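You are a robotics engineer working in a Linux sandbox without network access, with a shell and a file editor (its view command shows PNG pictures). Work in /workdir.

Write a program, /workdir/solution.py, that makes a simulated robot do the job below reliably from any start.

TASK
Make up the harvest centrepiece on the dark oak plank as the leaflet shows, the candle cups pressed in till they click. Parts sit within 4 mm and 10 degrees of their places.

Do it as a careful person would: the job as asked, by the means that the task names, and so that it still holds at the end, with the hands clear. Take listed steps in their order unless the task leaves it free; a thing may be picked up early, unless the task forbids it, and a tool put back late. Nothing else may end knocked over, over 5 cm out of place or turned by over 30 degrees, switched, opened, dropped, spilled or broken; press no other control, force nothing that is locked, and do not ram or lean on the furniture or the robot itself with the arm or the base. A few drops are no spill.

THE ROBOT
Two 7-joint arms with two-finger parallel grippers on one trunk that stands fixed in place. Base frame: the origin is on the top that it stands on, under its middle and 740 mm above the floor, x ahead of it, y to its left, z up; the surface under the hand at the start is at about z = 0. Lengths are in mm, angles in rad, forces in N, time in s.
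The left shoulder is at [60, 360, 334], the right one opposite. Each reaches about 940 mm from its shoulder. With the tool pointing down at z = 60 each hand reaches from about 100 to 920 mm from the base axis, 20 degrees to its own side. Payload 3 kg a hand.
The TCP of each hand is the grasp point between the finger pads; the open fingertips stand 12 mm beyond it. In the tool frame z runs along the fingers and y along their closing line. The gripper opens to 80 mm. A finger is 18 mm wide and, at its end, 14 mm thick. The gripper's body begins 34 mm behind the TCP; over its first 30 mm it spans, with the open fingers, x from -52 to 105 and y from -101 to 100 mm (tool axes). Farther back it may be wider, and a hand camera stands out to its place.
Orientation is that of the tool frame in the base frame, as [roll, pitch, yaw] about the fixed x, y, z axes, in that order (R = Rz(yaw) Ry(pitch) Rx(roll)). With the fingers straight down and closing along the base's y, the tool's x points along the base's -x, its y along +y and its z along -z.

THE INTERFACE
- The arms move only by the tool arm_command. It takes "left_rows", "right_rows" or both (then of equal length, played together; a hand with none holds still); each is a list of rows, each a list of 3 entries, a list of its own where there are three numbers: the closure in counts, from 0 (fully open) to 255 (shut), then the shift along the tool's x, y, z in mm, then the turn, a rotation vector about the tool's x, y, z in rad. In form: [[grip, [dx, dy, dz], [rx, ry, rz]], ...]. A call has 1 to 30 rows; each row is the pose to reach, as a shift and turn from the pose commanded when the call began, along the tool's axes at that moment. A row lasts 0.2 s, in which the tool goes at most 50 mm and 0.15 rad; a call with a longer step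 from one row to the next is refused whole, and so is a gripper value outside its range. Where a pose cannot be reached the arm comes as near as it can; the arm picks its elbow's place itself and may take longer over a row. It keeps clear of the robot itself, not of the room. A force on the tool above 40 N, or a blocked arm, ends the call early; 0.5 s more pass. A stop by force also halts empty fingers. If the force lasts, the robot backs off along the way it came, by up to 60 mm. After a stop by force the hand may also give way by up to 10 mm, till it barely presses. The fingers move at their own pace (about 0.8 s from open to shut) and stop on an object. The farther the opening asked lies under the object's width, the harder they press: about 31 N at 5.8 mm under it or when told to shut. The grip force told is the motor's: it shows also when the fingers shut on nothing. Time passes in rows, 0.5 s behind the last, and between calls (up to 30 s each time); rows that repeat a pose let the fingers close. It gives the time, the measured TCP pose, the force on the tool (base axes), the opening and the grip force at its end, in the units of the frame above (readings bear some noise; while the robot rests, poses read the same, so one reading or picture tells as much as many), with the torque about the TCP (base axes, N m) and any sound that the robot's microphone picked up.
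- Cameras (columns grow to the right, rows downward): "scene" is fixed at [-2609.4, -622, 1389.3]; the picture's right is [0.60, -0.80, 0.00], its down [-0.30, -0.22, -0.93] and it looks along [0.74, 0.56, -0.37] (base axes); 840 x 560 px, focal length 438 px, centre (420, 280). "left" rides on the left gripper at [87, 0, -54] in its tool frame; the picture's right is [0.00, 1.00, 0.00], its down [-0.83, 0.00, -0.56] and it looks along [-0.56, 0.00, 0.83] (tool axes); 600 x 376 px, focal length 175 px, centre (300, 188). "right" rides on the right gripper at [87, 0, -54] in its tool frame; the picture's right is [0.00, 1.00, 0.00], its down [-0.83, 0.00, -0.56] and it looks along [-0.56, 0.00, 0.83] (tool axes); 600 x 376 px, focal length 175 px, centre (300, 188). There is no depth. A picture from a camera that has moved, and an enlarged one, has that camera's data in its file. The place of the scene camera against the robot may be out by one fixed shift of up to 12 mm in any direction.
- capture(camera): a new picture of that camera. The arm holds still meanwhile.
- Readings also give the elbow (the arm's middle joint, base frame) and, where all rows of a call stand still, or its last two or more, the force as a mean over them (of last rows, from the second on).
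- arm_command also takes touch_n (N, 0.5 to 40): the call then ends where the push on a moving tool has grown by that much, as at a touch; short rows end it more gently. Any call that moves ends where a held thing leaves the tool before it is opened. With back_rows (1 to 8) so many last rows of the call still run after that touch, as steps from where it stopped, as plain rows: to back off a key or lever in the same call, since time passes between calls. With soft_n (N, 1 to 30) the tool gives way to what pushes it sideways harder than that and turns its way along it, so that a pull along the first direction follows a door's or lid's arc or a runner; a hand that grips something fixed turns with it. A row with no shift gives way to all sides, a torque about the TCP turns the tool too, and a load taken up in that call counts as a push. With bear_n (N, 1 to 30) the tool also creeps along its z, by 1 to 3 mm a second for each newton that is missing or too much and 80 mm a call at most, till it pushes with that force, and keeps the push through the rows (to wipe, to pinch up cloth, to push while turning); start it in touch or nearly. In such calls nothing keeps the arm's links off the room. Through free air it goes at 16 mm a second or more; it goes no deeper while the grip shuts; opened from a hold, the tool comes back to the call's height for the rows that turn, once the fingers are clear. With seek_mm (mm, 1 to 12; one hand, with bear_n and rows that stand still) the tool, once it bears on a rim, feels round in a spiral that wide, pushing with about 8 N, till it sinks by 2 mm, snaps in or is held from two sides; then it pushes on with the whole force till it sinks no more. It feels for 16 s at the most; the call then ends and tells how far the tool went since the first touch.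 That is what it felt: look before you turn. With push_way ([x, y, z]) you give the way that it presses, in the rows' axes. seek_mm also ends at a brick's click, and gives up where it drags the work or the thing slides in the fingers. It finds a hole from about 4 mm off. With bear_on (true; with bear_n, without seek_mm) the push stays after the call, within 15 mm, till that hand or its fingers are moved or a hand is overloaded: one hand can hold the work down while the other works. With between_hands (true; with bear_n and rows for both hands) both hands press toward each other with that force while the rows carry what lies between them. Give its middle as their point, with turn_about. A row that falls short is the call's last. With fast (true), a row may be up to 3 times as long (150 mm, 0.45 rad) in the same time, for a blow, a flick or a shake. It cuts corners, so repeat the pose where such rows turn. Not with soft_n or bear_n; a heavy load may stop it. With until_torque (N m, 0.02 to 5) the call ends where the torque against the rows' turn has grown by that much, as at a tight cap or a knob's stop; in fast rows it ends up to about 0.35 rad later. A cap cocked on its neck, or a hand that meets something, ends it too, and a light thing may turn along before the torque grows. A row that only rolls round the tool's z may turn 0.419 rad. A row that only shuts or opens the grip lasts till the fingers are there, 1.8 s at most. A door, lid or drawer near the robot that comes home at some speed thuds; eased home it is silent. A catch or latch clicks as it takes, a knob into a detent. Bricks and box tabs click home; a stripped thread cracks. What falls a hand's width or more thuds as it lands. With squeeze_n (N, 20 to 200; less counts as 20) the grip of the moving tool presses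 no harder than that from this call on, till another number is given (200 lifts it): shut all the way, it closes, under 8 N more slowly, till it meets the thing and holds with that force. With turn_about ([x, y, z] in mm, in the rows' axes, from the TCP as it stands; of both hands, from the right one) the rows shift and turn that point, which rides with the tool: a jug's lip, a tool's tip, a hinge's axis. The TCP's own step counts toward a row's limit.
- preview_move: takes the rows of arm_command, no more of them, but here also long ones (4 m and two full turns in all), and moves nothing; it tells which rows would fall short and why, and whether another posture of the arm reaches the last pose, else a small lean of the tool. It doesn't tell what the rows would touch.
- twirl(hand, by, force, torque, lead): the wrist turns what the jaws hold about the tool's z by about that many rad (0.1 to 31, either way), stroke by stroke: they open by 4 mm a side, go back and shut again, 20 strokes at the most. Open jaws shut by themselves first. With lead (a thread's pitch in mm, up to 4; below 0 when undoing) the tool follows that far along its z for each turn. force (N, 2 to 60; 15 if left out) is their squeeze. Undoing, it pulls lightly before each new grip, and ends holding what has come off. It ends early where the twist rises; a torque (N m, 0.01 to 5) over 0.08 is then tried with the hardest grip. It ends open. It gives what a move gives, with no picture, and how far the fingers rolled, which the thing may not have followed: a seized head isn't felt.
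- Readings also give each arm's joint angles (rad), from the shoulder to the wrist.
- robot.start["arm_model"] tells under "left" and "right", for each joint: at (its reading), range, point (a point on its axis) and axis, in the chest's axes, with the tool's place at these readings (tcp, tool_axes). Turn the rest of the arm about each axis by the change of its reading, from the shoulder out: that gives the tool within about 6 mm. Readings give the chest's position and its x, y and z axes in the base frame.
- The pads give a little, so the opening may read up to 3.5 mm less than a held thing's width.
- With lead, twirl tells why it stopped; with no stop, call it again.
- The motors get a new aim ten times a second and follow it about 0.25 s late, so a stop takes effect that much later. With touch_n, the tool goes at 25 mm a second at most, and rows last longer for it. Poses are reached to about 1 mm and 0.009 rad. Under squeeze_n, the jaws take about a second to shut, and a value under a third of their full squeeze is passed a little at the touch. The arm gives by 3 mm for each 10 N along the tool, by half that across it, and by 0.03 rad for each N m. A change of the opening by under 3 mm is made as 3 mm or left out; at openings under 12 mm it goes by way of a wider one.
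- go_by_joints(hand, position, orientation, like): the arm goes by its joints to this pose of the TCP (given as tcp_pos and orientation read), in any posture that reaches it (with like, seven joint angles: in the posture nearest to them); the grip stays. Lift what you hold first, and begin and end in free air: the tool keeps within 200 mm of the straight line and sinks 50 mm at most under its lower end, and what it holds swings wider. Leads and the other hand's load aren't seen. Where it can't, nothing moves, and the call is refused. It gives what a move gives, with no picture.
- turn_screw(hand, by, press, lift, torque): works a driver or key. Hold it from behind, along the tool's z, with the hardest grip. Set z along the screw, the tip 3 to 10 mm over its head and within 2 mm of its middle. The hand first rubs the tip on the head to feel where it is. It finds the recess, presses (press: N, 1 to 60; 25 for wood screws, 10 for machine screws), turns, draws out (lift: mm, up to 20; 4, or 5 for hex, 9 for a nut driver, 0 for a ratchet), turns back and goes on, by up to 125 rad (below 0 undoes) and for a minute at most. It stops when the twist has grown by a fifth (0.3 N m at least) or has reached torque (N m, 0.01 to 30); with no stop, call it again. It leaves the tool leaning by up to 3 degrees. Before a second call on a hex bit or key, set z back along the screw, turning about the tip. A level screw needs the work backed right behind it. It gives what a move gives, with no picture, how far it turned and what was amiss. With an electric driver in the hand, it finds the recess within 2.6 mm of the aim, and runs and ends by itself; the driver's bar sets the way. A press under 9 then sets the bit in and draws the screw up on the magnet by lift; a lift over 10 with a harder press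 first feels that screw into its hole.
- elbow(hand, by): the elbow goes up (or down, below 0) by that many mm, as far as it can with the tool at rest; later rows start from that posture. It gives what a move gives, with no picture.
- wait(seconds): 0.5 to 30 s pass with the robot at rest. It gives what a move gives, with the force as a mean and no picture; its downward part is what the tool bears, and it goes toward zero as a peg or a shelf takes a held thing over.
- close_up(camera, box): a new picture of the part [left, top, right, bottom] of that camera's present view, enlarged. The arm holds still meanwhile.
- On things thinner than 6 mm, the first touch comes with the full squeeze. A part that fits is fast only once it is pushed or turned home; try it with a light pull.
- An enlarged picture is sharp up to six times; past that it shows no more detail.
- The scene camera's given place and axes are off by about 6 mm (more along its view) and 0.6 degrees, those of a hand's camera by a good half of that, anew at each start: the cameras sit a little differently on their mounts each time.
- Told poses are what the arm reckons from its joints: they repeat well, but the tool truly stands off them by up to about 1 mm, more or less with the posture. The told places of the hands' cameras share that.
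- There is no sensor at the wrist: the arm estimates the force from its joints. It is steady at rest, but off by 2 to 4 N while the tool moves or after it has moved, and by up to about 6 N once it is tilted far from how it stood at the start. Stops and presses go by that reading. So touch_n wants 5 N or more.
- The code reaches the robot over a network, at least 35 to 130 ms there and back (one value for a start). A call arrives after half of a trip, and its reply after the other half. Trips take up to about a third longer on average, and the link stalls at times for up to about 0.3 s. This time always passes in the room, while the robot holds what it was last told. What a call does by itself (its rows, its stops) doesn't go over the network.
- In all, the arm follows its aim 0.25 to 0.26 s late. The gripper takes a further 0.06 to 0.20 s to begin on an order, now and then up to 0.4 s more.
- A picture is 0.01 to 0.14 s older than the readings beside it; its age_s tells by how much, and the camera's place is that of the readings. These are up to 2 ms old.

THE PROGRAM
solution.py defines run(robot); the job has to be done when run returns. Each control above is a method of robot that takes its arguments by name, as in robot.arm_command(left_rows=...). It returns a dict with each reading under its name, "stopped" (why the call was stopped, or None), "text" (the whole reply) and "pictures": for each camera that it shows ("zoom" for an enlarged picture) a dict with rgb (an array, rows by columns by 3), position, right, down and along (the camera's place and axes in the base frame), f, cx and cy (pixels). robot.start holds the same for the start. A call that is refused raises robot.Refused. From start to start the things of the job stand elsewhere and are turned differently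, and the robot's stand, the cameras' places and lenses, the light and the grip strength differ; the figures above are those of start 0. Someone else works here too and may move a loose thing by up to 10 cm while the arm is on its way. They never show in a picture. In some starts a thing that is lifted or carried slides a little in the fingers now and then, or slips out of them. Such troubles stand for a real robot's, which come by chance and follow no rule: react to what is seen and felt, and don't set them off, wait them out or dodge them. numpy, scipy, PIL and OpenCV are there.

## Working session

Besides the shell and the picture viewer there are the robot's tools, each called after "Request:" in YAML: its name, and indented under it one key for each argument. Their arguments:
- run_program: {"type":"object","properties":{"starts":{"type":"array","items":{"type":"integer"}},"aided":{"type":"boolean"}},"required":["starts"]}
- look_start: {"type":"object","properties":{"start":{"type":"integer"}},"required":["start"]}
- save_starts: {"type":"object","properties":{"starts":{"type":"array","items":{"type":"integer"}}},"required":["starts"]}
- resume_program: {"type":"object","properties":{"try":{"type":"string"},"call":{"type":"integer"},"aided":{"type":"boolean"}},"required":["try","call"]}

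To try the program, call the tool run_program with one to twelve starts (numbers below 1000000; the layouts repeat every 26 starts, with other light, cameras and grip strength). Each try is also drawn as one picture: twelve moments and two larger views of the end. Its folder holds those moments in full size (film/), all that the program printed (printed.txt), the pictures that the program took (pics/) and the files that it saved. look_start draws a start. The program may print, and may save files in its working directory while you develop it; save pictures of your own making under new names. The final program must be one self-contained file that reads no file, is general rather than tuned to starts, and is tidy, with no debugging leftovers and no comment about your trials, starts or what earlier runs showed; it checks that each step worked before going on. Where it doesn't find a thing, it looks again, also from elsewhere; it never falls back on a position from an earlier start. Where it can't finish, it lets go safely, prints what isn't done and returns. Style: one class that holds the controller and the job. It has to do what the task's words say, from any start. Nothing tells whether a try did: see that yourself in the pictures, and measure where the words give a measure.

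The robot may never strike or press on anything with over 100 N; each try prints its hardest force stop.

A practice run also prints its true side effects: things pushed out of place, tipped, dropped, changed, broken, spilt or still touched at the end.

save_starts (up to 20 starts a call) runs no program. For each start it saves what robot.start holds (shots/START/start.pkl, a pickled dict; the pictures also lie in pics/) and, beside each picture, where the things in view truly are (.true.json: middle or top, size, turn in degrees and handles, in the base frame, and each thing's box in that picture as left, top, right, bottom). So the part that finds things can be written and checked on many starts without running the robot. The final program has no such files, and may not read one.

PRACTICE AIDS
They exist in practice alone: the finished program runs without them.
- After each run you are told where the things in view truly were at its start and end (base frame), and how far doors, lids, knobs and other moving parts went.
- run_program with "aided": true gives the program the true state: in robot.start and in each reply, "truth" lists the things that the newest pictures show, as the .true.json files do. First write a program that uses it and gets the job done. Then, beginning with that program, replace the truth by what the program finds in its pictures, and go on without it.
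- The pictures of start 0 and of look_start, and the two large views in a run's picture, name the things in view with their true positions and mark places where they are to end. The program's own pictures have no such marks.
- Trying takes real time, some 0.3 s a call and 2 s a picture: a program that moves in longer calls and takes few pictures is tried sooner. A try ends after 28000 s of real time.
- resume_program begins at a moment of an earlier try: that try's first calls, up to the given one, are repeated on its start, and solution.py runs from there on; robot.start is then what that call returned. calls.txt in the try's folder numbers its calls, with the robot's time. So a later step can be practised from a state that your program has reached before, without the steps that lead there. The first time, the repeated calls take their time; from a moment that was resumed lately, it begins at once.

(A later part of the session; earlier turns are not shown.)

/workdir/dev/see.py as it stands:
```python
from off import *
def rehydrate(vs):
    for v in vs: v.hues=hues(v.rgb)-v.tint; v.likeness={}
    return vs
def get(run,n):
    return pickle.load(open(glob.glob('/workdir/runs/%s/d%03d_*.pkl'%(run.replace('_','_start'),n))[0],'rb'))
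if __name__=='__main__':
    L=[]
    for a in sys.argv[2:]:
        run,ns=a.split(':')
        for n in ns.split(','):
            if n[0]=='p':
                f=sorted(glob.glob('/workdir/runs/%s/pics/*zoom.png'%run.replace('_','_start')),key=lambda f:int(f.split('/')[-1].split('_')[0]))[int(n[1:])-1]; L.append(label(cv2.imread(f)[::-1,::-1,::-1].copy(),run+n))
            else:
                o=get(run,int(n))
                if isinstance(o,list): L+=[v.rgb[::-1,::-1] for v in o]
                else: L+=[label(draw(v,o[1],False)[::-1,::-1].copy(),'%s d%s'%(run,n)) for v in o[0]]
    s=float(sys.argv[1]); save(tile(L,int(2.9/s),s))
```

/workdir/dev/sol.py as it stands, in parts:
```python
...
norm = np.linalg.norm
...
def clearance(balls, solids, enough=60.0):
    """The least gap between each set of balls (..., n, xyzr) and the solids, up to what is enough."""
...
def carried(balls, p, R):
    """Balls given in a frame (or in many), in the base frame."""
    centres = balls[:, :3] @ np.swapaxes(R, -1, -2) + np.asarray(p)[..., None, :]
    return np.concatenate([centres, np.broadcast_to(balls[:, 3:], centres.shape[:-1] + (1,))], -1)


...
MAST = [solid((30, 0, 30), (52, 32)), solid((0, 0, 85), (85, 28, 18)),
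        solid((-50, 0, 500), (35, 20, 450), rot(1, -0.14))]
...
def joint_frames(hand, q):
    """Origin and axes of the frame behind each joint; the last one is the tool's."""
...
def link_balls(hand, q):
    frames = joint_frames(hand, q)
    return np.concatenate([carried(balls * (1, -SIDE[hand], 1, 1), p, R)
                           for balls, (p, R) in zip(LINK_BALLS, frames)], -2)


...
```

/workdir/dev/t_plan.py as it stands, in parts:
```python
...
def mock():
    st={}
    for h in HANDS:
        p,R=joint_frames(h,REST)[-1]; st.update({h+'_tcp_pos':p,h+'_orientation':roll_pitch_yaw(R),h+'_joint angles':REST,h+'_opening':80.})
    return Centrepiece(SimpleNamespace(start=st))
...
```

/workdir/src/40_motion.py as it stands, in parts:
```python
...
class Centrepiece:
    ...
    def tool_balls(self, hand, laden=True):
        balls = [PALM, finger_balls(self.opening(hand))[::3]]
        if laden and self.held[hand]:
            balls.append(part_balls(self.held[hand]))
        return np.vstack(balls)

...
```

Request:
run_program:
  starts: [49,36,46,12,29,48]

```text
start 49: the program ran to its end; ended at 1374 s after 754 calls; force stops 1, the hardest at 53 N; side effects: none; picture: runs/018_start49/film.png
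truly, at the start (base frame, mm): oak plank middle [269.0, -200.0, 23.0], turned 104.0 degrees; short candle middle [318.0, 125.0, 63.0], turned -109.0 degrees; tall candle middle [343.0, 196.0, 83.0], turned -109.0 degrees; short candle middle [294.0, 54.0, 63.0], turned -109.0 degrees; orange gourd middle [396.0, -523.0, 23.0], turned -38.0 degrees; green gourd middle [440.0, -195.0, 20.0], turned 11.0 degrees; striped gourd middle [436.0, -359.0, 31.0], turned 38.0 degrees; heather posy middle [457.0, -681.0, 14.0], turned 105.0 degrees; heather posy middle [278.0, -423.0, 36.0], turned -74.0 degrees; candle cup middle [456.0, 51.0, 21.0], turned -125.0 degrees; candle cup middle [464.0, -130.0, 21.0], turned 91.0 degrees; candle cup middle [185.0, 102.0, 17.0], turned 29.0 degrees; gourd block middle [258.0, -554.0, 17.0], turned -93.0 degrees; centrepiece leaflet middle [615.0, -251.0, 133.0], turned -92.0 degrees; candle block middle [285.0, 136.0, 17.0], turned -109.0 degrees
truly, at the end (base frame, mm): oak plank middle [269.0, -200.0, 23.0], turned 104.0 degrees; short candle middle [318.0, 125.0, 63.0], turned -109.0 degrees; tall candle middle [343.0, 196.0, 83.0], turned -109.0 degrees; short candle middle [294.0, 54.0, 63.0], turned -109.0 degrees; white gourd middle [124.0, -509.0, 24.0], turned -48.0 degrees; orange gourd middle [396.0, -523.0, 23.0], turned -38.0 degrees; green gourd middle [440.0, -195.0, 20.0], turned 11.0 degrees; striped gourd middle [436.0, -359.0, 31.0], turned 38.0 degrees; heather posy middle [227.0, -143.0, 81.0], turned -26.0 degrees; heather posy middle [257.0, -269.0, 81.0], turned -162.0 degrees; candle cup middle [210.0, -81.0, 50.0], turned -125.0 degrees; candle cup middle [274.0, -333.0, 51.0], turned -32.0 degrees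; candle cup middle [242.0, -207.0, 51.0], turned 12.0 degrees
Looking again: the tall candle is not where it was.
Looking again: the tall candle is not where it was.
Looking again: the tall candle is not where it was.
Looking again: the tall candle is not where it was.
Looking again: the tall candle is not where it was.
Looking again: the tall candle is not where it was.
Looking again: the tall candle is not where it was.
Looking again: the tall candle is not where it was.
Looking again: the tall candle is not where it was.
Looking again: the tall candle is not where it was.
Looking again: the tall candle is not where it was.
Not done: a tall candle is not at its place.
Not done: a short candle is not at its place.
Not done: a short candle is not at its place.
Not done: a white gourd is not at its place.
Not done: a orange gourd is not at its place.
Not done: a green gourd is not at its place.
Not done: a striped gourd is not at its place.

start 36: the program ran to its end; ended at 2200 s after 1241 calls; force stops 0; side effects: none; picture: runs/018_start36/film.png
truly, at the start (base frame, mm): oak plank middle [248.0, -129.0, 23.0], turned 19.0 degrees; tall candle middle [252.0, 195.0, 83.0], turned -108.0 degrees; short candle middle [206.0, 52.0, 63.0], turned -108.0 degrees; white gourd middle [281.0, -628.0, 23.0], turned 55.0 degrees; orange gourd middle [224.0, -365.0, 28.0], turned -83.0 degrees; green gourd middle [640.0, -520.0, 28.0], turned -134.0 degrees; striped gourd middle [434.0, -330.0, 31.0], turned 117.0 degrees; heather posy middle [391.0, -633.0, 14.0], turned 148.0 degrees; heather posy middle [576.0, -406.0, 14.0], turned -57.0 degrees; candle cup middle [320.0, 392.0, 21.0], turned -177.0 degrees; candle cup middle [359.0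, 50.0, 21.0], turned 105.0 degrees; centrepiece leaflet middle [585.0, 14.0, 133.0], turned -78.0 degrees; gourd block middle [325.0, -435.0, 17.0], turned -90.0 degrees
truly, at the end (base frame, mm): oak plank middle [248.0, -129.0, 23.0], turned 19.0 degrees; short candle middle [362.0, -60.0, 107.0], turned -58.0 degrees; tall candle middle [239.0, -103.0, 127.0], turned 62.0 degrees; short candle middle [116.0, -145.0, 107.0], turned -16.0 degrees; white gourd middle [133.0, -615.0, 17.0], turned -136.0 degrees; orange gourd middle [224.0, -365.0, 28.0], turned -83.0 degrees; green gourd middle [640.0, -520.0, 28.0], turned -134.0 degrees; striped gourd middle [434.0, -330.0, 31.0], turned 117.0 degrees; heather posy middle [306.0, -84.0, 81.0], turned -86.0 degrees; heather posy middle [174.0, -121.0, 81.0], turned 149.0 degrees; candle cup middle [239.0, -103.0, 51.0], turned 16.0 degrees; candle cup middle [116.0, -146.0, 51.0], turned 35.0 degrees; candle cup middle [362.0, -60.0, 51.0], turned 17.0 degrees
Looking again: the candle cup is not where it was.
Looking again: the heather posy is not in the fingers.
Looking again: the right arm finds no way.
Looking again: the right arm finds no way.
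Looking again: the right arm finds no way.
Looking again: the right arm finds no way.
Looking again: the white gourd is not in the fingers.
Looking again: the white gourd is not where it was.
Looking again: something is in the fingers' way.
Looking again: the white gourd is not where it was.
Looking again: the white gourd is not where it was.
Looking again: the white gourd is not where it was.
Not done: a white gourd is not at its place.
Not done: a orange gourd is not at its place.
Not done: a green gourd is not at its place.
Not done: a striped gourd is not at its place.

start 46: the program ran to its end; ended at 1651 s after 884 calls; force stops 1, the hardest at 40 N; side effects: cp posy1 is still touched; picture: runs/018_start46/film.png
truly, at the start (base frame, mm): oak plank middle [250.0, 206.0, 23.0], turned 7.0 degrees; short candle middle [402.0, 479.0, 63.0], turned -78.0 degrees; tall candle middle [386.0, 552.0, 83.0], turned -78.0 degrees; short candle middle [417.0, 406.0, 63.0], turned -78.0 degrees; white gourd middle [422.0, -335.0, 30.0], turned -31.0 degrees; orange gourd middle [190.0, -211.0, 17.0], turned -8.0 degrees; green gourd middle [425.0, -144.0, 24.0], turned -135.0 degrees; striped gourd middle [199.0, -81.0, 31.0], turned -124.0 degrees; heather posy middle [202.0, -138.0, 14.0], turned 157.0 degrees; heather posy middle [362.0, 41.0, 14.0], turned -48.0 degrees; candle cup middle [400.0, 643.0, 20.0], turned 165.0 degrees; candle cup middle [225.0, 459.0, 21.0], turned 51.0 degrees; candle cup middle [477.0, 412.0, 21.0], turned -20.0 degrees; candle block middle [367.0, 472.0, 17.0], turned -78.0 degrees; centrepiece leaflet middle [628.0, 269.0, 133.0], turned -93.0 degrees; gourd block middle [325.0, -185.0, 17.0],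 turned -90.0 degrees
truly, at the end (base frame, mm): oak plank middle [250.0, 206.0, 23.0], turned 7.0 degrees; short candle middle [402.0, 479.0, 63.0], turned -78.0 degrees; tall candle middle [386.0, 552.0, 83.0], turned -78.0 degrees; short candle middle [417.0, 406.0, 63.0], turned -78.0 degrees; white gourd middle [422.0, -335.0, 30.0], turned -31.0 degrees; orange gourd middle [190.0, -211.0, 17.0], turned -8.0 degrees; green gourd middle [425.0, -144.0, 24.0], turned -135.0 degrees; striped gourd middle [220.0, 12.0, 26.0], turned 96.0 degrees; heather posy middle [202.0, -138.0, 14.0], turned 157.0 degrees; heather posy middle [346.0, -619.0, 482.0], turned -96.0 degrees; candle cup middle [375.0, 250.0, 51.0], turned -73.0 degrees; candle cup middle [117.0, 218.0, 50.0], turned -49.0 degrees; candle cup middle [246.0, 234.0, 51.0], turned -63.0 degrees
Looking again: something is in the fingers' way.
Looking again: something is in the fingers' way.
Looking again: something is in the fingers' way.
Looking again: something is in the fingers' way.
Looking again: something is in the fingers' way.
Looking again: something is in the fingers' way.
Looking again: something is in the fingers' way.
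Looking again: something is in the fingers' way.
Looking again: something is in the fingers' way.
Not done: a heather posy is not at its place.
Not done: a heather posy is not at its place.
Not done: a tall candle is not at its place.
Not done: a short candle is not at its place.
Not done: a short candle is not at its place.
Not done: a white gourd is not at its place.
Not done: a orange gourd is not at its place.
Not done: a green gourd is not at its place.
Not done: a striped gourd is not at its place.

start 12: the program ran to its end; ended at 1664 s after 951 calls; force stops 0; side effects: none; picture: runs/018_start12/film.png
truly, at the start (base frame, mm): oak plank middle [182.0, 165.0, 23.0], turned 3.0 degrees; short candle middle [327.0, 427.0, 63.0], turned -89.0 degrees; tall candle middle [325.0, 502.0, 83.0], turned -89.0 degrees; short candle middle [328.0, 352.0, 63.0], turned -89.0 degrees; white gourd middle [332.0, -392.0, 30.0], turned -53.0 degrees; orange gourd middle [155.0, -157.0, 28.0], turned -77.0 degrees; green gourd middle [255.0, -67.0, 20.0], turned -156.0 degrees; striped gourd middle [369.0, 26.0, 31.0], turned -72.0 degrees; heather posy middle [178.0, 30.0, 14.0], turned -3.0 degrees; heather posy middle [418.0, -336.0, 14.0], turned 137.0 degrees; candle cup middle [404.0, 355.0, 21.0], turned -140.0 degrees; candle cup middle [260.0, 310.0, 39.0], turned -137.0 degrees; centrepiece leaflet middle [584.0, 188.0, 133.0], turned -85.0 degrees; candle block middle [292.0, 426.0, 17.0], turned -89.0 degrees
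truly, at the end (base frame, mm): oak plank middle [182.0, 165.0, 23.0], turned 3.0 degrees; short candle middle [327.0, 427.0, 63.0], turned -89.0 degrees; tall candle middle [181.0, 193.0, 126.0], turned -161.0 degrees; short candle middle [328.0, 352.0, 63.0], turned -89.0 degrees; white gourd middle [332.0, -392.0, 30.0], turned -53.0 degrees; orange gourd middle [155.0, -157.0, 28.0], turned -77.0 degrees; green gourd middle [255.0, -67.0, 20.0], turned -156.0 degrees; striped gourd middle [369.0, 26.0, 31.0], turned -72.0 degrees; heather posy middle [111.0, 194.0, 81.0], turned -163.0 degrees; candle cup middle [181.0, 193.0, 50.0], turned 152.0 degrees; candle cup middle [51.0, 187.0, 50.0], turned -126.0 degrees; candle cup middle [310.0, 200.0, 51.0], turned 142.0 degrees
Looking again: the short candle is not where it was.
Looking again: the short candle is not where it was.
Looking again: the short candle is not where it was.
Looking again: the short candle is not where it was.
Looking again: the short candle is not where it was.
Looking again: the short candle is not where it was.
Looking again: the short candle is not where it was.
Looking again: the short candle is not where it was.
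Looking again: the short candle is not where it was.
Looking again: the short candle is not where it was.
Looking again: the short candle is not where it was.
Not done: a short candle is not at its place.
Not done: a short candle is not at its place.
Not done: a white gourd is not at its place.
Not done: a orange gourd is not at its place.
Not done: a green gourd is not at its place.
Not done: a striped gourd is not at its place.

start 29: the program ran to its end; ended at 2250 s after 1212 calls; force stops 0; side effects: none; picture: runs/018_start29/film.png
truly, at the start (base frame, mm): oak plank middle [324.0, -87.0, 23.0], turned -89.0 degrees; short candle middle [400.0, 271.0, 63.0], turned -84.0 degrees; tall candle middle [392.0, 346.0, 83.0], turned -84.0 degrees; short candle middle [408.0, 197.0, 63.0], turned -84.0 degrees; white gourd middle [373.0, -335.0, 24.0], turned -154.0 degrees; orange gourd middle [428.0, -143.0, 28.0], turned 174.0 degrees; green gourd middle [361.0, -481.0, 23.0], turned 149.0 degrees; striped gourd middle [89.0, -482.0, 26.0], turned 82.0 degrees; heather posy middle [178.0, -128.0, 14.0], turned -171.0 degrees; heather posy middle [205.0, -625.0, 14.0], turned 97.0 degrees; candle cup middle [447.0, 100.0, 21.0], turned -78.0 degrees; candle cup middle [211.0, 63.0, 21.0], turned -86.0 degrees; centrepiece leaflet middle [621.0, -126.0, 133.0], turned -82.0 degrees; gourd block middle [248.0, -478.0, 17.0], turned -115.0 degrees
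truly, at the end (base frame, mm): oak plank middle [324.0, -87.0, 23.0], turned -89.0 degrees; short candle middle [354.0, -217.0, 106.0], turned 54.0 degrees; tall candle middle [353.0, -87.0, 126.0], turned -52.0 degrees; short candle middle [351.0, 43.0, 107.0], turned 6.0 degrees; white gourd middle [293.0, 38.0, 53.0], turned 45.0 degrees; orange gourd middle [294.0, -45.0, 51.0], turned 4.0 degrees; green gourd middle [295.0, -130.0, 58.0], turned 103.0 degrees; striped gourd middle [296.0, -212.0, 54.0], turned -65.0 degrees; heather posy middle [349.0, -26.0, 81.0], turned -134.0 degrees; heather posy middle [353.0, -152.0, 81.0], turned 59.0 degrees; candle cup middle [354.0, -217.0, 50.0], turned -180.0 degrees; candle cup middle [350.0, 43.0, 51.0], turned -88.0 degrees; candle cup middle [352.0, -87.0, 50.0], turned 115.0 degrees
Looking again: something is in the hand's way.
Looking again: something is in the hand's way.
Looking again: something is in the hand's way.
Looking again: something is in the hand's way.
Looking again: something is in the fingers' way.
Looking again: something is in the fingers' way.

start 48: the program ran to its end; ended at 1299 s after 708 calls; force stops 0; side effects: none; picture: runs/018_start48/film.png
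truly, at the start (base frame, mm): oak plank middle [246.0, 105.0, 23.0], turned 165.0 degrees; short candle middle [360.0, 330.0, 63.0], turned -90.0 degrees; tall candle middle [360.0, 405.0, 83.0], turned -90.0 degrees; short candle middle [360.0, 255.0, 63.0], turned -90.0 degrees; white gourd middle [309.0, -453.0, 42.0], turned -170.0 degrees; orange gourd middle [437.0, -441.0, 28.0], turned -171.0 degrees; green gourd middle [425.0, -319.0, 27.0], turned 177.0 degrees; striped gourd middle [273.0, -104.0, 31.0], turned -174.0 degrees; heather posy middle [476.0, -357.0, 14.0], turned -49.0 degrees; heather posy middle [175.0, -237.0, 14.0], turned 7.0 degrees; candle cup middle [357.0, 493.0, 21.0], turned 176.0 degrees; candle cup middle [198.0, 315.0, 21.0], turned 2.0 degrees; candle cup middle [448.0, 439.0, 21.0], turned 37.0 degrees; centrepiece leaflet middle [586.0, 5.0, 133.0], turned -89.0 degrees; candle block middle [325.0, 330.0, 17.0], turned -90.0 degrees
truly, at the end (base frame, mm): oak plank middle [246.0, 105.0, 23.0], turned 165.0 degrees; short candle middle [360.0, 330.0, 63.0], turned -90.0 degrees; tall candle middle [360.0, 405.0, 83.0], turned -90.0 degrees; short candle middle [360.0, 255.0, 63.0], turned -90.0 degrees; white gourd middle [309.0, -453.0, 42.0], turned -170.0 degrees; orange gourd middle [437.0, -441.0, 28.0], turned -171.0 degrees; green gourd middle [425.0, -319.0, 27.0], turned 177.0 degrees; striped gourd middle [273.0, -104.0, 31.0], turned -174.0 degrees; heather posy middle [505.0, 340.0, 14.0], turned 137.0 degrees; heather posy middle [305.0, 61.0, 81.0], turned 134.0 degrees; candle cup middle [113.0, 113.0, 50.0], turned 6.0 degrees; candle cup middle [364.0, 44.0, 51.0], turned -77.0 degrees; candle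 cup middle [238.0, 78.0, 51.0], turned 6.0 degrees
Looking again: the plank is not where it was.
Looking again: the plank is not where it was.
Looking again: the plank is not where it was.
Looking again: the gourd block is not where it was.
Looking again: the plank is not where it was.
Looking again: the plank is not where it was.
Looking again: the plank is not where it was.
Looking again: the plank is not where it was.
Looking again: the plank is not where it was.
Looking again: the plank is not where it was.
Not done: a heather posy is not at its place.
Not done: a tall candle is not at its place.
Not done: a short candle is not at its place.
Not done: a short candle is not at its place.
Not done: a white gourd is not at its place.
Not done: a orange gourd is not at its place.
Not done: a green gourd is not at its place.
Not done: a striped gourd is not at its place.
```

```bash
cd /workdir; sh dev/lg.sh 018_49 | grep -v "^over\|^direct" | sed -n '14,48p' | cut -c1-200; echo ------12; sh dev/lg.sh 018_12 | grep -A9 "== short" | head -22 | cut -c1-200
```

```text
shut 27.6 27.9 [-0.34 0.56 -0.06] [-0.96 1.03 1.19]
NO MEASURE 0
measured candle cup [0.31 -0.51 0.97] 0.3 fit 0.73 open 27.6 sep 51 5
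NO ROUTE left 35 [-0.06 0.41 1.41 2.44 -0.88 0.38 -2.66] [-0.8 -0.6 0. 2.2 0. 1.55 -0.8]
NO ROUTE left 50 [-0.06 0.41 1.41 2.44 -0.88 0.38 -2.66] [-0.8 -0.6 0. 2.2 0. 1.55 -0.8]
NO ROUTE left 20 [-0.06 0.41 1.41 2.44 -0.88 0.38 -2.66] [-0.8 -0.6 0. 2.2 0. 1.55 -0.8]
shift right [-0. -0. -18.] TOUCH None [-0.1 -0.4 -1.]
 push 11.1/-1 11.1/3 10.2/8 8.8/8 7.3/8 5.7/11 5.5/13 4.7/18 2.8/19 1.3/18(4)!
371 ===== candle cup 4 t 354.9 cpu 70.33
REFUSED right it found no way there; nothing moved [0.03 -0.04 0.31 2.68 0.4 1.28 0.24] [-0.02 -0.07 0.29 2.65 0.38 1.3 0.18]
REFUSED right it found no way there; nothing moved [-0.01 -0.41 0.05 2.25 0.19 1.42 -0.07] [-0.09 -0.43 0.06 2.25 0.17 1.43 -0.14]
REFUSED right it found no way there; nothing moved [-0.05 -0.42 0.04 2.24 0.17 1.43 -0.12] [-0.11 -0.44 0.05 2.24 0.16 1.43 -0.16]
examine candle cup [456.87 50.81 29.19] [0.96 0.14 0.94] tilt 0.99 fit 0.85 6
bare plank 0.03
bare gourd block 0.03
check 39 0.76 0.83
shut 27.4 26.8 [0.4 -0.39 0.21] [-0.34 0.04 1.92]
measured candle cup [1.24 0.35 1.11] 0.35 fit 0.72 open 27.4 sep 35 7
shift left [-0. -0. -18.] TOUCH None [0. -1.8 3.3]
 push 6.6/2 6.6/5 6.5/7 6.2/11 5.5/13 4.8/16(4) 2.1/14 0.6/14(4)!
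470 ===== heather posy 1 t 454.4 cpu 76.32
examine heather posy [284.26 -398.36 18.83] [0.38 0.55 1.] tilt 56.42 fit 0.57 8
check 47 1.44 0.63
shut 15.2 16.9 [0.36 0.03 -0.13] [-1.85 -0.38 0.8]
NO MEASURE 1
measured heather posy [0.13 -1.24 1.19] 1.35 fit 0.53 open 15.2 sep 52 9
 push 1.7/2 0.6/3 0.6/7
verify heather posy [-0.59 1.05 4.49] 1.64 fit 0.59 10
578 ===== heather posy 3 t 588.6 cpu 85.97
examine heather posy [425.74 -688.93 9.47] [-0.68 -0.35 0.93] tilt 81.68 fit 0.6 11
check 60 3.29 0.77
shut 15.0 17.0 [-0.06 0.22 0.05] [0.2 -0.52 -0.8]
NO MEASURE 0
measured heather posy [2.41 0.81 0.77] 1.7 fit 0.6 open 15.0 sep 52 12
 push 1.9/2 1.4/5
------12
866 ===== short candle 0 t 952.0 cpu 98.51
examine short candle [328.19 351.54 63.] [-0.93 1.21 0.] tilt 0.03 fit 0.95 19
direct 0 R4/l32,32/a-32/s0/h0.0/o18/w21
check 93 12.04 0.88
885 SETBACK the short candle is not where it was
885 ===== short candle 0 t 983.6 cpu 102.39
900 stock 20
examine short candle [328.2 351.07 63.01] [-0.42 0.55 0.01] tilt 0.21 fit 0.89 21
direct 0 R4/l32,32/a-32/s0/h0.0/o18/w21
check 106 12.98 0.89
937 SETBACK the short candle is not where it was
937 ===== short candle 0 t 1051.9 cpu 118.17
953 stock 22
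examine short candle [328.03 351.43 63.01] [-1.25 0.2 0.01] tilt 0.09 fit 0.94 23
direct 0 R5/l32,32/a-32/s0/h0.0/o18/w21
check 119 12.64 0.88
989 SETBACK the short candle is not where it was
989 ===== short candle 0 t 1119.1 cpu 134.37
1006 stock 24
examine short candle [328.26 351.44 63.01] [-0.2 1.04 0.01] tilt 0.05 fit 0.95 25
direct 0 R4/l32,32/a-32/s0/h0.0/o18/w21
check 132 11.89 0.87
```

```bash
cd /workdir && sh dev/lg.sh 018_49 | grep -B4 -A3 "force on the tool\|above 40\|N" | grep -v "NO \|^over\|^direct" | grep -B3 -A3 "stopped" | cut -c1-230 | head -20; sh dev/lg.sh 018_49 | grep -A4 "== tall" | head -5; echo ----46; sh dev/lg.sh 018_46 | sed -n '/== heather/,$p' | grep -v "stock\|=====" | cut -c1-200 | awk 'NR<16 || NR>38'
```

```text
measured candle cup [-0.11 -0.33 1.06] 0.52 fit 0.68 open 27.6 sep 36 3
shift left [-0. -0. -18.] TOUCH None [1.2 0.3 1.2]
 push 8.5/-1 8.4/2(3) 8.1/5 6.8/5 6.3/6 6.0/8 5.5/10(3) 4.8/12(4) 4.6/13 4.3/15 3.8/16 3.8/19(5) 3.5/22(7)
shift left [-0.15 0.38 -1.6] stopped in row 3 (left hand): the force on the tool passed its limit at 53 N (the readings are from after the stop); the commanded pose is no
 push 0.9/-1!
205 ===== candle cup 2 t 193.3 cpu 36.54
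examine candle cup [179.4 104.04 22.44] [-1.13 0.36 -0.08] tilt 49.47 fit 0.91 4
674 ===== tall candle 2 t 705.4 cpu 93.66
examine tall candle [342.72 196.15 83.] [-0.61 0.56 -0.] tilt 0.4 fit 0.63 14
direct 0 L1/l16,16/a-16/s0/h0.0/o18/w21
bare candle block 0.06
check 72 9.54 0.71
----46
examine heather posy [384.39 63.03 8.92] [0.2 1.39 -0.41] tilt 83.13 fit 0.6 8
direct 0 R5/l27,56/a56/s0/h0.6/o18/w15
bare plank 0.05
bare candle block 0.05
check 52 2.98 0.76
shut 15.0 17.2 [-0.25 0.47 0.35] [0.5 -0.41 3.59]
over R3/l56/a56/s0/h0.6/o12/w15 
measured heather posy [-10.39 -4.82 11.01] 7.65 fit 0.43 open 15.0 sep 35 9
measured heather posy [11.23 4.39 -9.54] 6.23 fit 0.68 open 15.0 sep 35 10
measured heather posy [-10.7 -3.84 9.58] 6.1 fit 0.44 open 15.0 sep 35 11
measured heather posy [10.61 3.93 -9.46] 5.82 fit 0.65 open 15.0 sep 35 12
measured heather posy [-11.27 -3.07 9.8] 5.46 fit 0.44 open 15.0 sep 35 13
measured heather posy [11.07 3.64 -9.72] 5.31 fit 0.65 open 15.0 sep 35 14
measured heather posy [-11.02 -4.57 9.49] 5.84 fit 0.44 open 15.0 sep 35 15
laid [357.59 92.45 6.64] 82.9 [-0.7 -0.9 4.6]
shift right [6.02 -6.01 -48.92] stopped in row 4 (right hand): the force on the tool passed its limit at 40 N (the readings are from after the stop); the commanded pose i
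1078 SETBACK something is in the fingers' way
examine heather posy [225.83 -116.7 9.66] [0.59 0.78 1.37] tilt 82.55 fit 0.55 28
direct 0 R13/l27,56/a56/s0/h0.6/o6/w15
bare plank 0.1
bare gourd block 0.03
check 118 4.59 0.71
shift right [-0.41 0.15 -50.28] TOUCH None [0.9 -0.8 2.]
1182 SETBACK something is in the fingers' way
examine heather posy [224.81 -117.37 9.26] [0.07 0.96 1.04] tilt 82.52 fit 0.54 30
direct 0 R13/l27,56/a56/s0/h0.6/o6/w15
bare plank 0.14
bare gourd block 0.03
check 131 3.79 0.72
shift right [0.01 -0.37 -50.37] TOUCH None [0.9 -0.7 1.5]
1289 SETBACK something is in the fingers' way
examine heather posy [225.52 -117.13 9.42] [0.06 0.78 0.9] tilt 83.02 fit 0.54 32
direct 0 R10/l29,56/a56/s0/h1.1/o6/w15
check 144 3.97 0.7
shift right [6.25 -6.37 -49.09] TOUCH None [1.2 -0.5 1.]
1389 SETBACK something is in the fingers' way
examine heather posy [225.25 -117.23 9.07] [0.26 1.54 0.89] tilt 82.81 fit 0.55 34
direct 0 R10/l28,56/a56/s0/h1.1/o6/w15
check 157 4.2 0.72
shift right [5.75 -5.9 -49.35] TOUCH None [-0.1 -0.3 1.3]
1490 SETBACK something is in the fingers' way
examine heather posy [225.3 -117.09 9.07] [0.19 1.72 0.82] tilt 82.9 fit 0.54 36
direct 0 R10/l28,56/a56/s0/h1.1/o6/w15
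check 170 4.1 0.72
shift right [5.86 -6.54 -49.19] TOUCH None [-0.2 -0.1 1.7]
1590 SETBACK something is in the fingers' way
examine heather posy [225.66 -117.15 9.22] [0.15 1.4 1.01] tilt 82.87 fit 0.54 38
direct 0 R10/l28,56/a56/s0/h1.1/o6/w15
bare plank 0.04
check 183 4.31 0.72
shift right [5.39 -6.36 -49.22] TOUCH None [0.3 0.7 2.9]
1688 SETBACK something is in the fingers' way
examine heather posy [225.45 -117.28 9.15] [0.31 1.38 0.7] tilt 82.83 fit 0.54 40
direct 0 R10/l28,56/a56/s0/h1.1/o6/w15
check 196 4.05 0.72
shift right [5.82 -6.42 -49.08] TOUCH None [0.2 0.5 3.1]
1785 SETBACK something is in the fingers' way
END 1650.6 cpu 313.98 [250.37 205.73 0.12]
```

```bash
cd /workdir && grep -h "stopped" runs/018_start46/log.txt | tail -9 | sed 's/the force on the tool//; s/the commanded pose.*got//' | cut -c1-200; sh dev/lg.sh 018_46 990 1078 | cut -c1-150; grep -h -B3 "in the hand's way\|fingers' way" runs/018_start29/log.txt | grep "stopped\|direct\|stopover"| sed 's/the force on the tool//; s/the commanded pose.*got//' | cut -c1-200; cd dev; python3 see.py .48 018_46:9,10,p117,p118,28,p143,p144
```

```text
[ 968]   shift right [  0.45   0.97 -49.19] stopped in row 3 (right hand):  changed by as much as was asked;  None [ 1.6 -0.7  1.5]
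[1076]   shift right [  6.02  -6.01 -48.92] stopped in row 4 (right hand):  passed its limit at 40 N (the readings are from after the stop); the commanded pose is now the measured one None [ 1.7 -0.1 
[1181]   shift right [ -0.41   0.15 -50.28] stopped in row 7 (right hand):  changed by as much as was asked;  None [ 0.9 -0.8  2. ]
[1287]   shift right [  0.01  -0.37 -50.37] stopped in row 8 (right hand):  changed by as much as was asked;  None [ 0.9 -0.7  1.5]
[1388]   shift right [  6.25  -6.37 -49.09] stopped in row 11 (right hand):  changed by as much as was asked;  None [ 1.2 -0.5  1. ]
[1488]   shift right [  5.75  -5.9  -49.35] stopped in row 11 (right hand):  changed by as much as was asked;  None [-0.1 -0.3  1.3]
[1589]   shift right [  5.86  -6.54 -49.19] stopped in row 11 (right hand):  changed by as much as was asked;  None [-0.2 -0.1  1.7]
[1687]   shift right [  5.39  -6.36 -49.22] stopped in row 11 (right hand):  changed by as much as was asked;  None [0.3 0.7 2.9]
[1783]   shift right [  5.82  -6.42 -49.08] stopped in row 11 (right hand):  changed by as much as was asked;  None [0.2 0.5 3.1]
996 stock 25
examine heather posy [225.57 -117.14 9.58] [0.57 1.29 1.28] tilt 83.0 fit 0.54 26
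direct 0 R12/l29,56/a56/s0/h1.1/o6/w15
check 105 4.22 0.69
shift right [6.02 -6.01 -48.92] stopped in row 4 (right hand): the force on the tool passed its limit at 40 N (the readings are from after the stop); 
1078 SETBACK something is in the fingers' way
1078 ===== heather posy 1 t 1027.7 cpu 173.58
[ 325] direct 0 R3/l23,24/a-24/s0/h0.0/o18/w28
[ 392] direct 0 R3/l24,24/a-24/s0/h0.0/o18/w28
[ 458] direct 0 R3/l24,24/a-24/s0/h0.0/o18/w28
[ 530] direct 0 R3/l24,24/a-24/s0/h0.0/o18/w28
[1598] direct 2 NONE
[1601] stopover 2 R14/l62,33/a-96/s0/h0.6/o18/w6
[1652] direct 2 NONE
[1656] stopover 2 R14/l70,25/a-88/s0/h1.1/o18/w6
```

View /workdir/v/b.png

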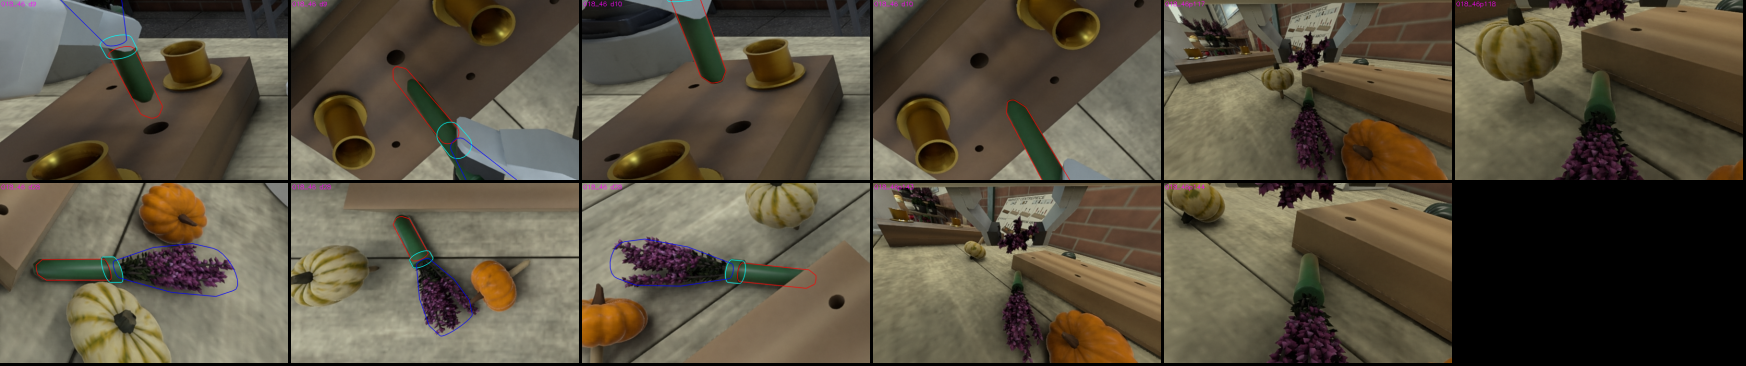

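```bash
cd /workdir && sh dev/lg.sh 018_46 560 996 | grep -v "====\|^bare"| sed -n '/^laid/,$p' | cut -c1-130 | head -32; grep -h -B3 "in the hand's way\|fingers' way" runs/018_start29/log.txt | cut -c1-160 | sed -n '1,4p;21,30p'
```

```text
laid [357.59 92.45 6.64] 82.9 [-0.7 -0.9 4.6]
examine heather posy [386.98 60.91 9.45] [9.77 -11.87 -0.65] tilt 81.7 fit 0.61 16
direct 0 L4/l34,48/a48/s0/h0.6/o18/w15
check 72 2.49 0.73
shut 15.0 17.4 [0.37 0.22 0.17] [0. -0.14 2.73]
over L3/l48/a48/s0/h0.6/o12/w15 
measured heather posy [-12. -4.39 13.9] 6.71 fit 0.19 open 15.0 sep 47 17
measured heather posy [9.46 4.06 -12.62] 6.93 fit 0.57 open 15.0 sep 47 18
measured heather posy [-8.61 -3.44 9.85] 6.46 fit 0.24 open 15.0 sep 47 19
measured heather posy [8.06 3.65 -10.54] 6.65 fit 0.55 open 15.0 sep 47 20
measured heather posy [-11.21 -4.17 14.87] 7.62 fit 0.17 open 15.0 sep 47 21
measured heather posy [11.31 5.04 -14.74] 8.58 fit 0.6 open 15.0 sep 47 22
measured heather posy [-10.91 -4.58 15.04] 8.69 fit 0.16 open 15.0 sep 47 23
shift left [-0. -0. -110.42] TOUCH None [-0.4 0.9 0.8]
laid [181.72 225.46 20.52] 0.14 [-0.4 0.9 0.8]
examine heather posy [180.44 227.42 51.61] [-1.26 1.89 3.09] tilt 4.1 fit 0.46 24
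direct 0 R4/l44,48/a48/s0/h0.1/o18/w15
check 92 1.98 0.47
shift right [0.45 0.97 -49.19] TOUCH None [1.6 -0.7 1.5]
970 SETBACK something is in the fingers' way
996 stock 25
[ 289] ===== candle cup 4 t 290.9 cpu 42.24
[ 319] examine candle cup [206.98 306.21  28.45] [-1.18  0.31  0.25] tilt 1.22 fit 0.77 6
[ 325] direct 0 R3/l23,24/a-24/s0/h0.0/o18/w28
[ 331] SETBACK something is in the hand's way
[1598] direct 2 NONE
[1601] stopover 2 R14/l62,33/a-96/s0/h0.6/o18/w6
[1610]   check 182 1.31 0.52
[1614] SETBACK something is in the fingers' way
--
[1652] direct 2 NONE
[1656] stopover 2 R14/l70,25/a-88/s0/h1.1/o18/w6
[1664]   check 195 1.42 0.54
[1668] SETBACK something is in the fingers' way
```

```bash
cd /workdir && sh dev/lg.sh 018_48 | grep -v "====\|stock" | grep -B4 -m4 SETBACK | cut -c1-150; echo; echo ---36; sh dev/lg.sh 018_36 | sed -n '/== heather/,$p' | grep -v "stock\|^over\|^bare\|^check\|^shut" | cut -c1-150 | awk '!/NO ROUTE/ || ++n%3==1' | awk '/=====/{k=$3$5; if(k==last)next; last=k} 1' | head -90
```

```text
laid [462.91 298.27 6.72] 82.99 [-1.1 -0.3 1.3]
examine heather posy [482.03 316.94 9.33] [-0.58 -0.93 -0.8] tilt 82.08 fit 0.64 13
direct 0 L6/l34,48/a48/s0/h0.6/o18/w15
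bare plank 0.26
583 SETBACK the plank is not where it was
examine heather posy [481.68 316.96 9.51] [-1.44 -1.4 0.87] tilt 81.82 fit 0.63 15
direct 0 L6/l34,48/a48/s0/h0.6/o18/w15
bare plank 0.23
635 SETBACK the plank is not where it was
examine heather posy [482.26 317.02 9.32] [-0.45 -1.33 0.93] tilt 82.21 fit 0.57 17
direct 0 L6/l34,48/a48/s0/h0.6/o18/w15
bare plank 0.24
689 SETBACK the plank is not where it was
examine heather posy [482.49 317.26 9.41] [-0.44 -1.81 1.19] tilt 81.79 fit 0.59 19
direct 0 L6/l34,48/a48/s0/h0.6/o18/w15
bare plank 0.19
bare gourd block 0.24
750 SETBACK the gourd block is not where it was

---36
693 ===== heather posy 1 t 719.1 cpu 119.26
examine heather posy [601.96 -387.62 9.44] [1.67 0.82 0.3] tilt 82.0 fit 0.62 13
direct 0 R5/l34,48/a48/s0/h0.6/o18/w15
SWING right stopped (right hand): the held thing left the tool; the commanded pose is now the measured one thud, thud, thud [-0.77 -0.17 0.64 2.45 1. 
732 SETBACK the heather posy is not in the fingers
examine heather posy [437.79 -577.08 9.33] [-0.74 -0.78 1.22] tilt 83.74 fit 0.64 15
direct 0 R6/l28,56/a56/s0/h0.6/o18/w15
NO MEASURE 1
measured heather posy [-0.81 1.26 -0.14] 2.85 fit 0.48 open 14.8 sep 102 16
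SWING left None None [0.59 -1.35 0.24 2.84 1.78 1.23 -1.05] [1.06 0.39 -0.89 -0.2 -3.58 -1.8 2.71]
 push 1.9/-0 0.7/1 0.1/5
verify heather posy [-2.44 1.29 3.11] 4.88 fit 0.58 17
910 ===== heather posy 3 t 973.0 cpu 154.21
examine heather posy [423.74 -633.73 9.62] [0.45 -0.8 1.33] tilt 81.61 fit 0.6 18
direct 0 NONE
stopover 0 R8/l6,5/a88/s0/h0.1/o18/w15
shift right [-0. -0. -10.] TOUCH None [-0.9 -1.4 3.3]
laid [312.48 137.66 6.85] 83.02 [-0.9 -1.4 3.3]
examine heather posy [333.75 116.13 8.92] [1.6 -1.9 -1.33] tilt 83.38 fit 0.63 19
direct 0 R4/l35,48/a48/s0/h1.1/o18/w15
measured heather posy [-0.79 -1.15 1.04] 3.18 fit 0.4 open 14.8 sep 97 20
 push 1.7/0 1.1/2 1.1/6
verify heather posy [2.5 -1.7 1.07] 7.55 fit 0.53 21
1026 ===== tall candle 2 t 1144.5 cpu 165.2
examine tall candle [253.65 194.43 83.] [2.05 1.03 0.] tilt 0.92 fit 0.44 22
direct 0 R2/l9,8/a8/s0/h0.0/o18/w21
measured tall candle [-0.55 -1.51 -1.53] 0.76 fit 0.54 open 21.1 sep 57 23
 push 1.8/1 1.3/1 1.3/3
verify tall candle [0.22 -0.6 0.47] 0.98 fit 0.64 24
1099 ===== short candle 0 t 1243.2 cpu 172.55
examine short candle [205.54 52.53 63.01] [0.85 1.61 0.01] tilt 0.35 fit 0.95 25
direct 0 L2/l16,16/a16/s0/h0.0/o18/w21
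measured short candle [-1.42 0.55 -1.68] 1.09 fit 0.75 open 20.7 sep 68 26
shift left [-0. -0. -22.] TOUCH None [-3.3 0.5 1.]
 push 2.4/1 2.4/4 2.3/7 2.3/9 1.9/13
verify short candle [0.04 0.64 4.48] 0.81 fit 0.85 27
1175 ===== short candle 4 t 1344.3 cpu 178.25
examine short candle [229.24 122.98 63.01] [1.1 0.82 0.01] tilt 0.21 fit 0.95 28
direct 0 R1/l0,0/a0/s0/h0.0/o18/w21
measured short candle [0.72 0.62 0.37] 1.23 fit 0.58 open 21.1 sep 45 29
 push 2.1/-1 1.6/0 1.6/4
verify short candle [0.71 -0.35 5.05] 0.89 fit 0.87 30
1265 ===== white gourd 5 t 1453.1 cpu 193.86
examine white gourd [284.34 -628.19 19.75] [-1.41 -0.73 0.12] tilt 136.88 fit 0.84 31
direct 0 NONE
stopover 0 R14/l42,36/a-96/s0/h0.6/o18/w46
laid [129.61 -621.28 5.14] 61.64 [-1.3 3.5 4.7]
examine white gourd [150.13 -601.72 21.67] [-1.71 -2.71 -0.45] tilt 55.22 fit 0.8 32
direct 0 R8/l24,72/a72/s0/h0.6/o18/w46
REFUSED right it found no way there; nothing moved [-0.82 -0.1 0.8 2.93 0.61 1.36 0.29] [-0.92 -0.09 1. 2.94 0.68 1.39 0.23]
REFUSED right it found no way there; nothing moved [-0.78 -0.11 0.98 2.93 0.74 1.46 0.17] [-0.95 -0.06 1.24 2.95 0.79 1.44 0.11]
REFUSED right it found no way there; nothing moved [-0.78 -0.11 0.98 2.93 0.74 1.46 0.17] [-0.95 -0.06 1.24 2.95 0.79 1.44 0.11]
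1340 SETBACK the right arm finds no way
shift right [-0. -0. -10.] TOUCH None [0.9 -0.3 2.5]
laid [129.56 -620.66 7.02] 61.83 [0.9 -0.3 2.5]
examine white gourd [146.34 -599.8 21.31] [-0.9 0.66 -0.23] tilt 55.2 fit 0.78 34
direct 0 R8/l24,72/a72/s0/h0.6/o18/w46
REFUSED right it found no way there; nothing moved [0.92 -0.11 -0.95 2.94 0.58 1.31 0.34] [1.04 -0.09 -0.98 2.95 0.63 1.33 0.28]
REFUSED right it found no way there; nothing moved [0.92 -0.11 -0.95 2.94 0.58 1.31 0.34] [1.14 -0.08 -1.03 2.95 0.65 1.34 0.26]
REFUSED right it found no way there; nothing moved [0.92 -0.11 -0.95 2.94 0.58 1.31 0.34] [1.14 -0.08 -1.03 2.95 0.65 1.34 0.26]
1417 SETBACK the right arm finds no way
shift right [-0. -0. -10.] TOUCH None [0.6 1.4 2.5]
laid [129.61 -620.45 4.58] 61.56 [0.6 1.4 2.5]
examine white gourd [149.21 -600.75 21.86] [-1.14 0.38 -0.17] tilt 55.79 fit 0.78 36
direct 0 R8/l24,72/a72/s0/h0.6/o18/w46
REFUSED right it found no way there; nothing moved [-1.06 -0.21 1.19 2.93 0.76 1.47 0.14] [-1.14 -0.24 1.38 2.93 0.84 1.54 0.07]
SWING right None None [-1.11 -0.31 1.4 2.91 0.87 1.63 0.04] [0.05 0.06 -0.06 0.01 -0.03 -0.05 0.04]
REFUSED right it found no way there; nothing moved [-1.06 -0.25 1.34 2.92 0.84 1.58 0.08] [-1.22 -0.28 1.57 2.93 0.91 1.6 -0.01]
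REFUSED right it found no way there; nothing moved [-1.06 -0.25 1.34 2.92 0.84 1.58 0.08] [-1.22 -0.28 1.57 2.93 0.91 1.6 -0.01]
1498 SETBACK the right arm finds no way
laid [130.05 -620.2 5.77] 61.74 [-0.2 0.1 4.8]
examine white gourd [149.39 -599.9 20.97] [-1.77 0.24 -1.69] tilt 55.45 fit 0.78 38
direct 0 R9/l24,72/a72/s0/h0.6/o18/w46
SWING right None None [-1.11 -0.6 1.35 2.9 0.91 1.77 -0.03] [0.04 0.07 -0.06 0.01 -0.03 -0.05 0.04]
SWING right None None [-1.14 -0.61 1.48 2.9 0.97 1.82 -0.1] [0.02 0.08 -0.04 0.01 -0.03 -0.06 0.04]
REFUSED right it found no way there; nothing moved [-1.12 -0.53 1.44 2.91 0.95 1.76 -0.06] [-1.2 -0.68 1.66 2.89 1.06 1.93 -0.2]
REFUSED right it found no way there; nothing moved [-1.12 -0.53 1.44 2.91 0.95 1.76 -0.06] [-1.2 -0.68 1.66 2.89 1.06 1.93 -0.2]
REFUSED right it found no way there; nothing moved [-1.12 -0.53 1.44 2.91 0.95 1.76 -0.06] [-1.2 -0.68 1.66 2.89 1.06 1.93 -0.2]
1577 SETBACK the right arm finds no way
laid [129.96 -619.87 5.34] 61.86 [-0.1 0.3 2.]
examine white gourd [150.81 -600.56 21.67] [-0.74 -0.8 0.13] tilt 54.79 fit 0.78 40
direct 0 R9/l25,72/a72/s0/h0.6/o18/w46
shift right [0. 0. 60.] stopped in row 5 (right hand): the held thing left the tool; the commanded pose is now the measured one None [-0.5 0.8 0.4]
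REFUSED right it found no way there; nothing moved [1.61 0.26 -1.47 2.87 0.83 1.63 0.07] [1.77 0.33 -1.5 2.9 0.9 1.67 0.]
1656 SETBACK the white gourd is not in the fingers
examine white gourd [671.25 -787.53 42.95] [-12.3 -44.08 -2.73] tilt 26.7 fit 0.89 42
1696 SETBACK the white gourd is not where it was
examine white gourd [137.25 -615.37 21.12] [-0.78 0.05 -0.16] tilt 57.46 fit 0.77 44
direct 0 R9/l23,72/a72/s0/h0.6/o18/w46
shift right [-2.6 14.11 -47.76] TOUCH None [-0.3 0.9 1.9]
```

```bash
cd /workdir && sh dev/lg.sh 018_36 1660 9999 all | grep "white\|SETB\|stock" | grep -v "=====" | cut -c1-130 | head -24; cd dev; cat > t_ref.py <<'EOF'
from t_plan import *
import re
c=mock()
for f in sorted(glob.glob('/workdir/runs/%s*/log.txt'%sys.argv[1])):
    seen=set()
    for l in open(f):
        if 'REFUSED' in l or ('SWING' in l and 'None None' in l):
            h=l.split(']')[1].split()[1]; a,b=[np.array(x.split(),float) for x in re.findall(r'\[([^\]]*)\]',l)[-2:]]
            if 'SWING' in l: a,b=a+b,a
            if tuple(b) in seen: continue
            seen.add(tuple(b)); o=[]
            for q in (a,b):
                A=np.vstack([link_balls(h,q),carried(c.tool_balls(h),*joint_frames(h,q)[-1])])
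                D=(norm(A[15:,None,:3]-A[:9,:3],axis=2)-A[15:,3:]-A[:9,3]); i,j=np.unravel_index(D.argmin(),D.shape)
                o+=['self %.0f(%d,%d) mast %.0f'%(D.min(),i+15,j,clearance(A[6:],MAST,300))]
            print(f[14:25],l.split(']')[1].split()[0],h,*o,b)
EOF
python3 t_ref.py 018 | head -40; python3 see.py .48 018_36:42
```

```text
1672 stock 41
spot white gourd [683.55 -743.45 45.68] tilt 48.87 fit 0.93 0.93
examine white gourd [671.25 -787.53 42.95] [-12.3 -44.08 -2.73] tilt 26.7 fit 0.89 42
1696 SETBACK the white gourd is not where it was
1710 stock 43
spot white gourd [138.04 -615.41 21.28] tilt 55.1 fit 0.64 0.64
examine white gourd [137.25 -615.37 21.12] [-0.78 0.05 -0.16] tilt 57.46 fit 0.77 44
1747 SETBACK something is in the fingers' way
1762 stock 45
spot white gourd [312.62 -693.1 211.91] tilt 17.4 fit 0.93 0.93
examine white gourd [337.53 -665.11 302.39] [24.9 27.99 90.48] tilt 134.4 fit 0.87 46
1786 SETBACK the white gourd is not where it was
1800 stock 47
spot white gourd [670.15 -745.32 43.66] tilt 45.71 fit 0.93 0.63
examine white gourd [648.44 -791.67 47.48] [-21.71 -46.35 3.82] tilt 26.32 fit 0.86 48
1822 SETBACK the white gourd is not where it was
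1837 stock 49
spot white gourd [302.51 -672.87 230.57] tilt 43.65 fit 0.93 0.93
examine white gourd [313.56 -570.94 363.49] [11.05 101.93 132.91] tilt 35.26 fit 0.73 50
1859 SETBACK the white gourd is not where it was
018_start12 SWING left self 178(15,8) mast 192 self 178(15,8) mast 191 [ 0.73 -1.24  0.28  1.57  0.2   1.48 -0.63]
018_start12 SWING left self 154(15,8) mast 136 self 152(15,8) mast 300 [ 2.15 -1.53  0.39  2.09  0.26  0.65 -1.38]
018_start12 SWING left self 94(15,8) mast 113 self 85(15,8) mast 112 [ 1.95 -1.33 -0.62  2.84  0.42  0.46 -0.15]
018_start12 SWING right self 182(15,8) mast 254 self 182(15,8) mast 279 [ 0.51 -1.13  0.02  0.95 -0.66  1.38 -1.32]
018_start12 REFUSED right self 181(15,8) mast 42 self 181(15,8) mast 24 [ 0.31 -1.2   0.69  1.45 -0.38  1.31 -1.33]
018_start12 SWING right self 179(15,8) mast 123 self 177(15,8) mast 92 [ 0.15 -1.06  0.32  1.59 -0.45  1.67 -0.29]
018_start12 SWING right self 183(15,8) mast 300 self 183(15,8) mast 300 [ 0.9  -1.2   0.51  1.26 -0.89  1.87  0.11]
018_start12 SWING right self 183(15,8) mast 300 self 183(15,8) mast 300 [ 1.18 -1.23  0.74  1.1  -1.16  2.    0.23]
018_start12 SWING right self 182(15,8) mast 300 self 182(15,8) mast 300 [ 1.09 -1.53  0.63  0.98 -0.9   1.79  0.23]
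018_start12 SWING right self 179(15,8) mast 254 self 178(15,8) mast 254 [ 0.57 -1.09  1.5   1.54 -0.63  1.45 -0.45]
018_start29 SWING right self 88(15,8) mast 223 self 85(15,8) mast 221 [ 1.33 -1.32 -0.85  2.84  1.17  1.71  0.79]
018_start29 SWING right self 157(15,8) mast 76 self 147(15,8) mast 48 [-0.09 -1.43  0.38  2.16 -0.21  1.31  0.17]
018_start29 REFUSED left self 176(15,8) mast 17 self 175(15,8) mast 24 [ 2.52  0.79 -0.72  1.65  0.08  1.53 -0.68]
018_start36 SWING right self 139(15,8) mast 238 self 145(15,8) mast 237 [ 1.16 -1.53  0.72  2.2   1.47  1.42 -0.76]
018_start36 SWING right self 152(15,8) mast 81 self 153(15,8) mast 51 [ 0.14 -1.1   0.43  2.08  0.19  1.9  -0.04]
018_start36 SWING left self 91(18,4) mast 97 self 85(15,8) mast 99 [ 0.59 -1.35  0.24  2.84  1.78  1.23 -1.05]
018_start36 REFUSED right self 34(43,2) mast 242 self 27(43,2) mast 210 [-0.92 -0.09  1.    2.94  0.68  1.39  0.23]
018_start36 REFUSED right self 31(43,2) mast 181 self 25(43,2) mast 150 [-0.95 -0.06  1.24  2.95  0.79  1.44  0.11]
018_start36 REFUSED right self 36(43,2) mast 225 self 30(43,2) mast 199 [ 1.04 -0.09 -0.98  2.95  0.63  1.33  0.28]
018_start36 REFUSED right self 36(43,2) mast 225 self 29(43,2) mast 186 [ 1.14 -0.08 -1.03  2.95  0.65  1.34  0.26]
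018_start36 REFUSED right self 32(43,2) mast 196 self 27(43,2) mast 177 [-1.14 -0.24  1.38  2.93  0.84  1.54  0.07]
018_start36 SWING right self 30(43,2) mast 170 self 32(43,2) mast 151 [-1.11 -0.31  1.4   2.91  0.87  1.63  0.04]
018_start36 REFUSED right self 30(43,2) mast 170 self 24(43,2) mast 152 [-1.22 -0.28  1.57  2.93  0.91  1.6  -0.01]
018_start36 SWING right self 36(43,2) mast 94 self 37(43,2) mast 75 [-1.11 -0.6   1.35  2.9   0.91  1.77 -0.03]
018_start36 SWING right self 28(43,2) mast 87 self 29(43,2) mast 66 [-1.14 -0.61  1.48  2.9   0.97  1.82 -0.1 ]
018_start36 REFUSED right self 29(43,2) mast 87 self 24(43,2) mast 43 [-1.2  -0.68  1.66  2.89  1.06  1.93 -0.2 ]
018_start36 REFUSED right self 35(43,2) mast 193 self 26(43,2) mast 155 [ 1.77  0.33 -1.5   2.9   0.9   1.67  0.  ]
018_start48 SWING left self 144(15,8) mast 132 self 138(15,8) mast 123 [ 0.7  -1.02  0.23  2.28 -0.66  1.29 -2.68]
018_start49 REFUSED right self 102(15,8) mast 236 self 105(15,8) mast 238 [-0.02 -0.07  0.29  2.65  0.38  1.3   0.18]
018_start49 REFUSED right self 141(15,8) mast 224 self 141(15,8) mast 218 [-0.09 -0.43  0.06  2.25  0.17  1.43 -0.14]
018_start49 REFUSED right self 142(15,8) mast 222 self 142(15,8) mast 217 [-0.11 -0.44  0.05  2.24  0.16  1.43 -0.16]
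```

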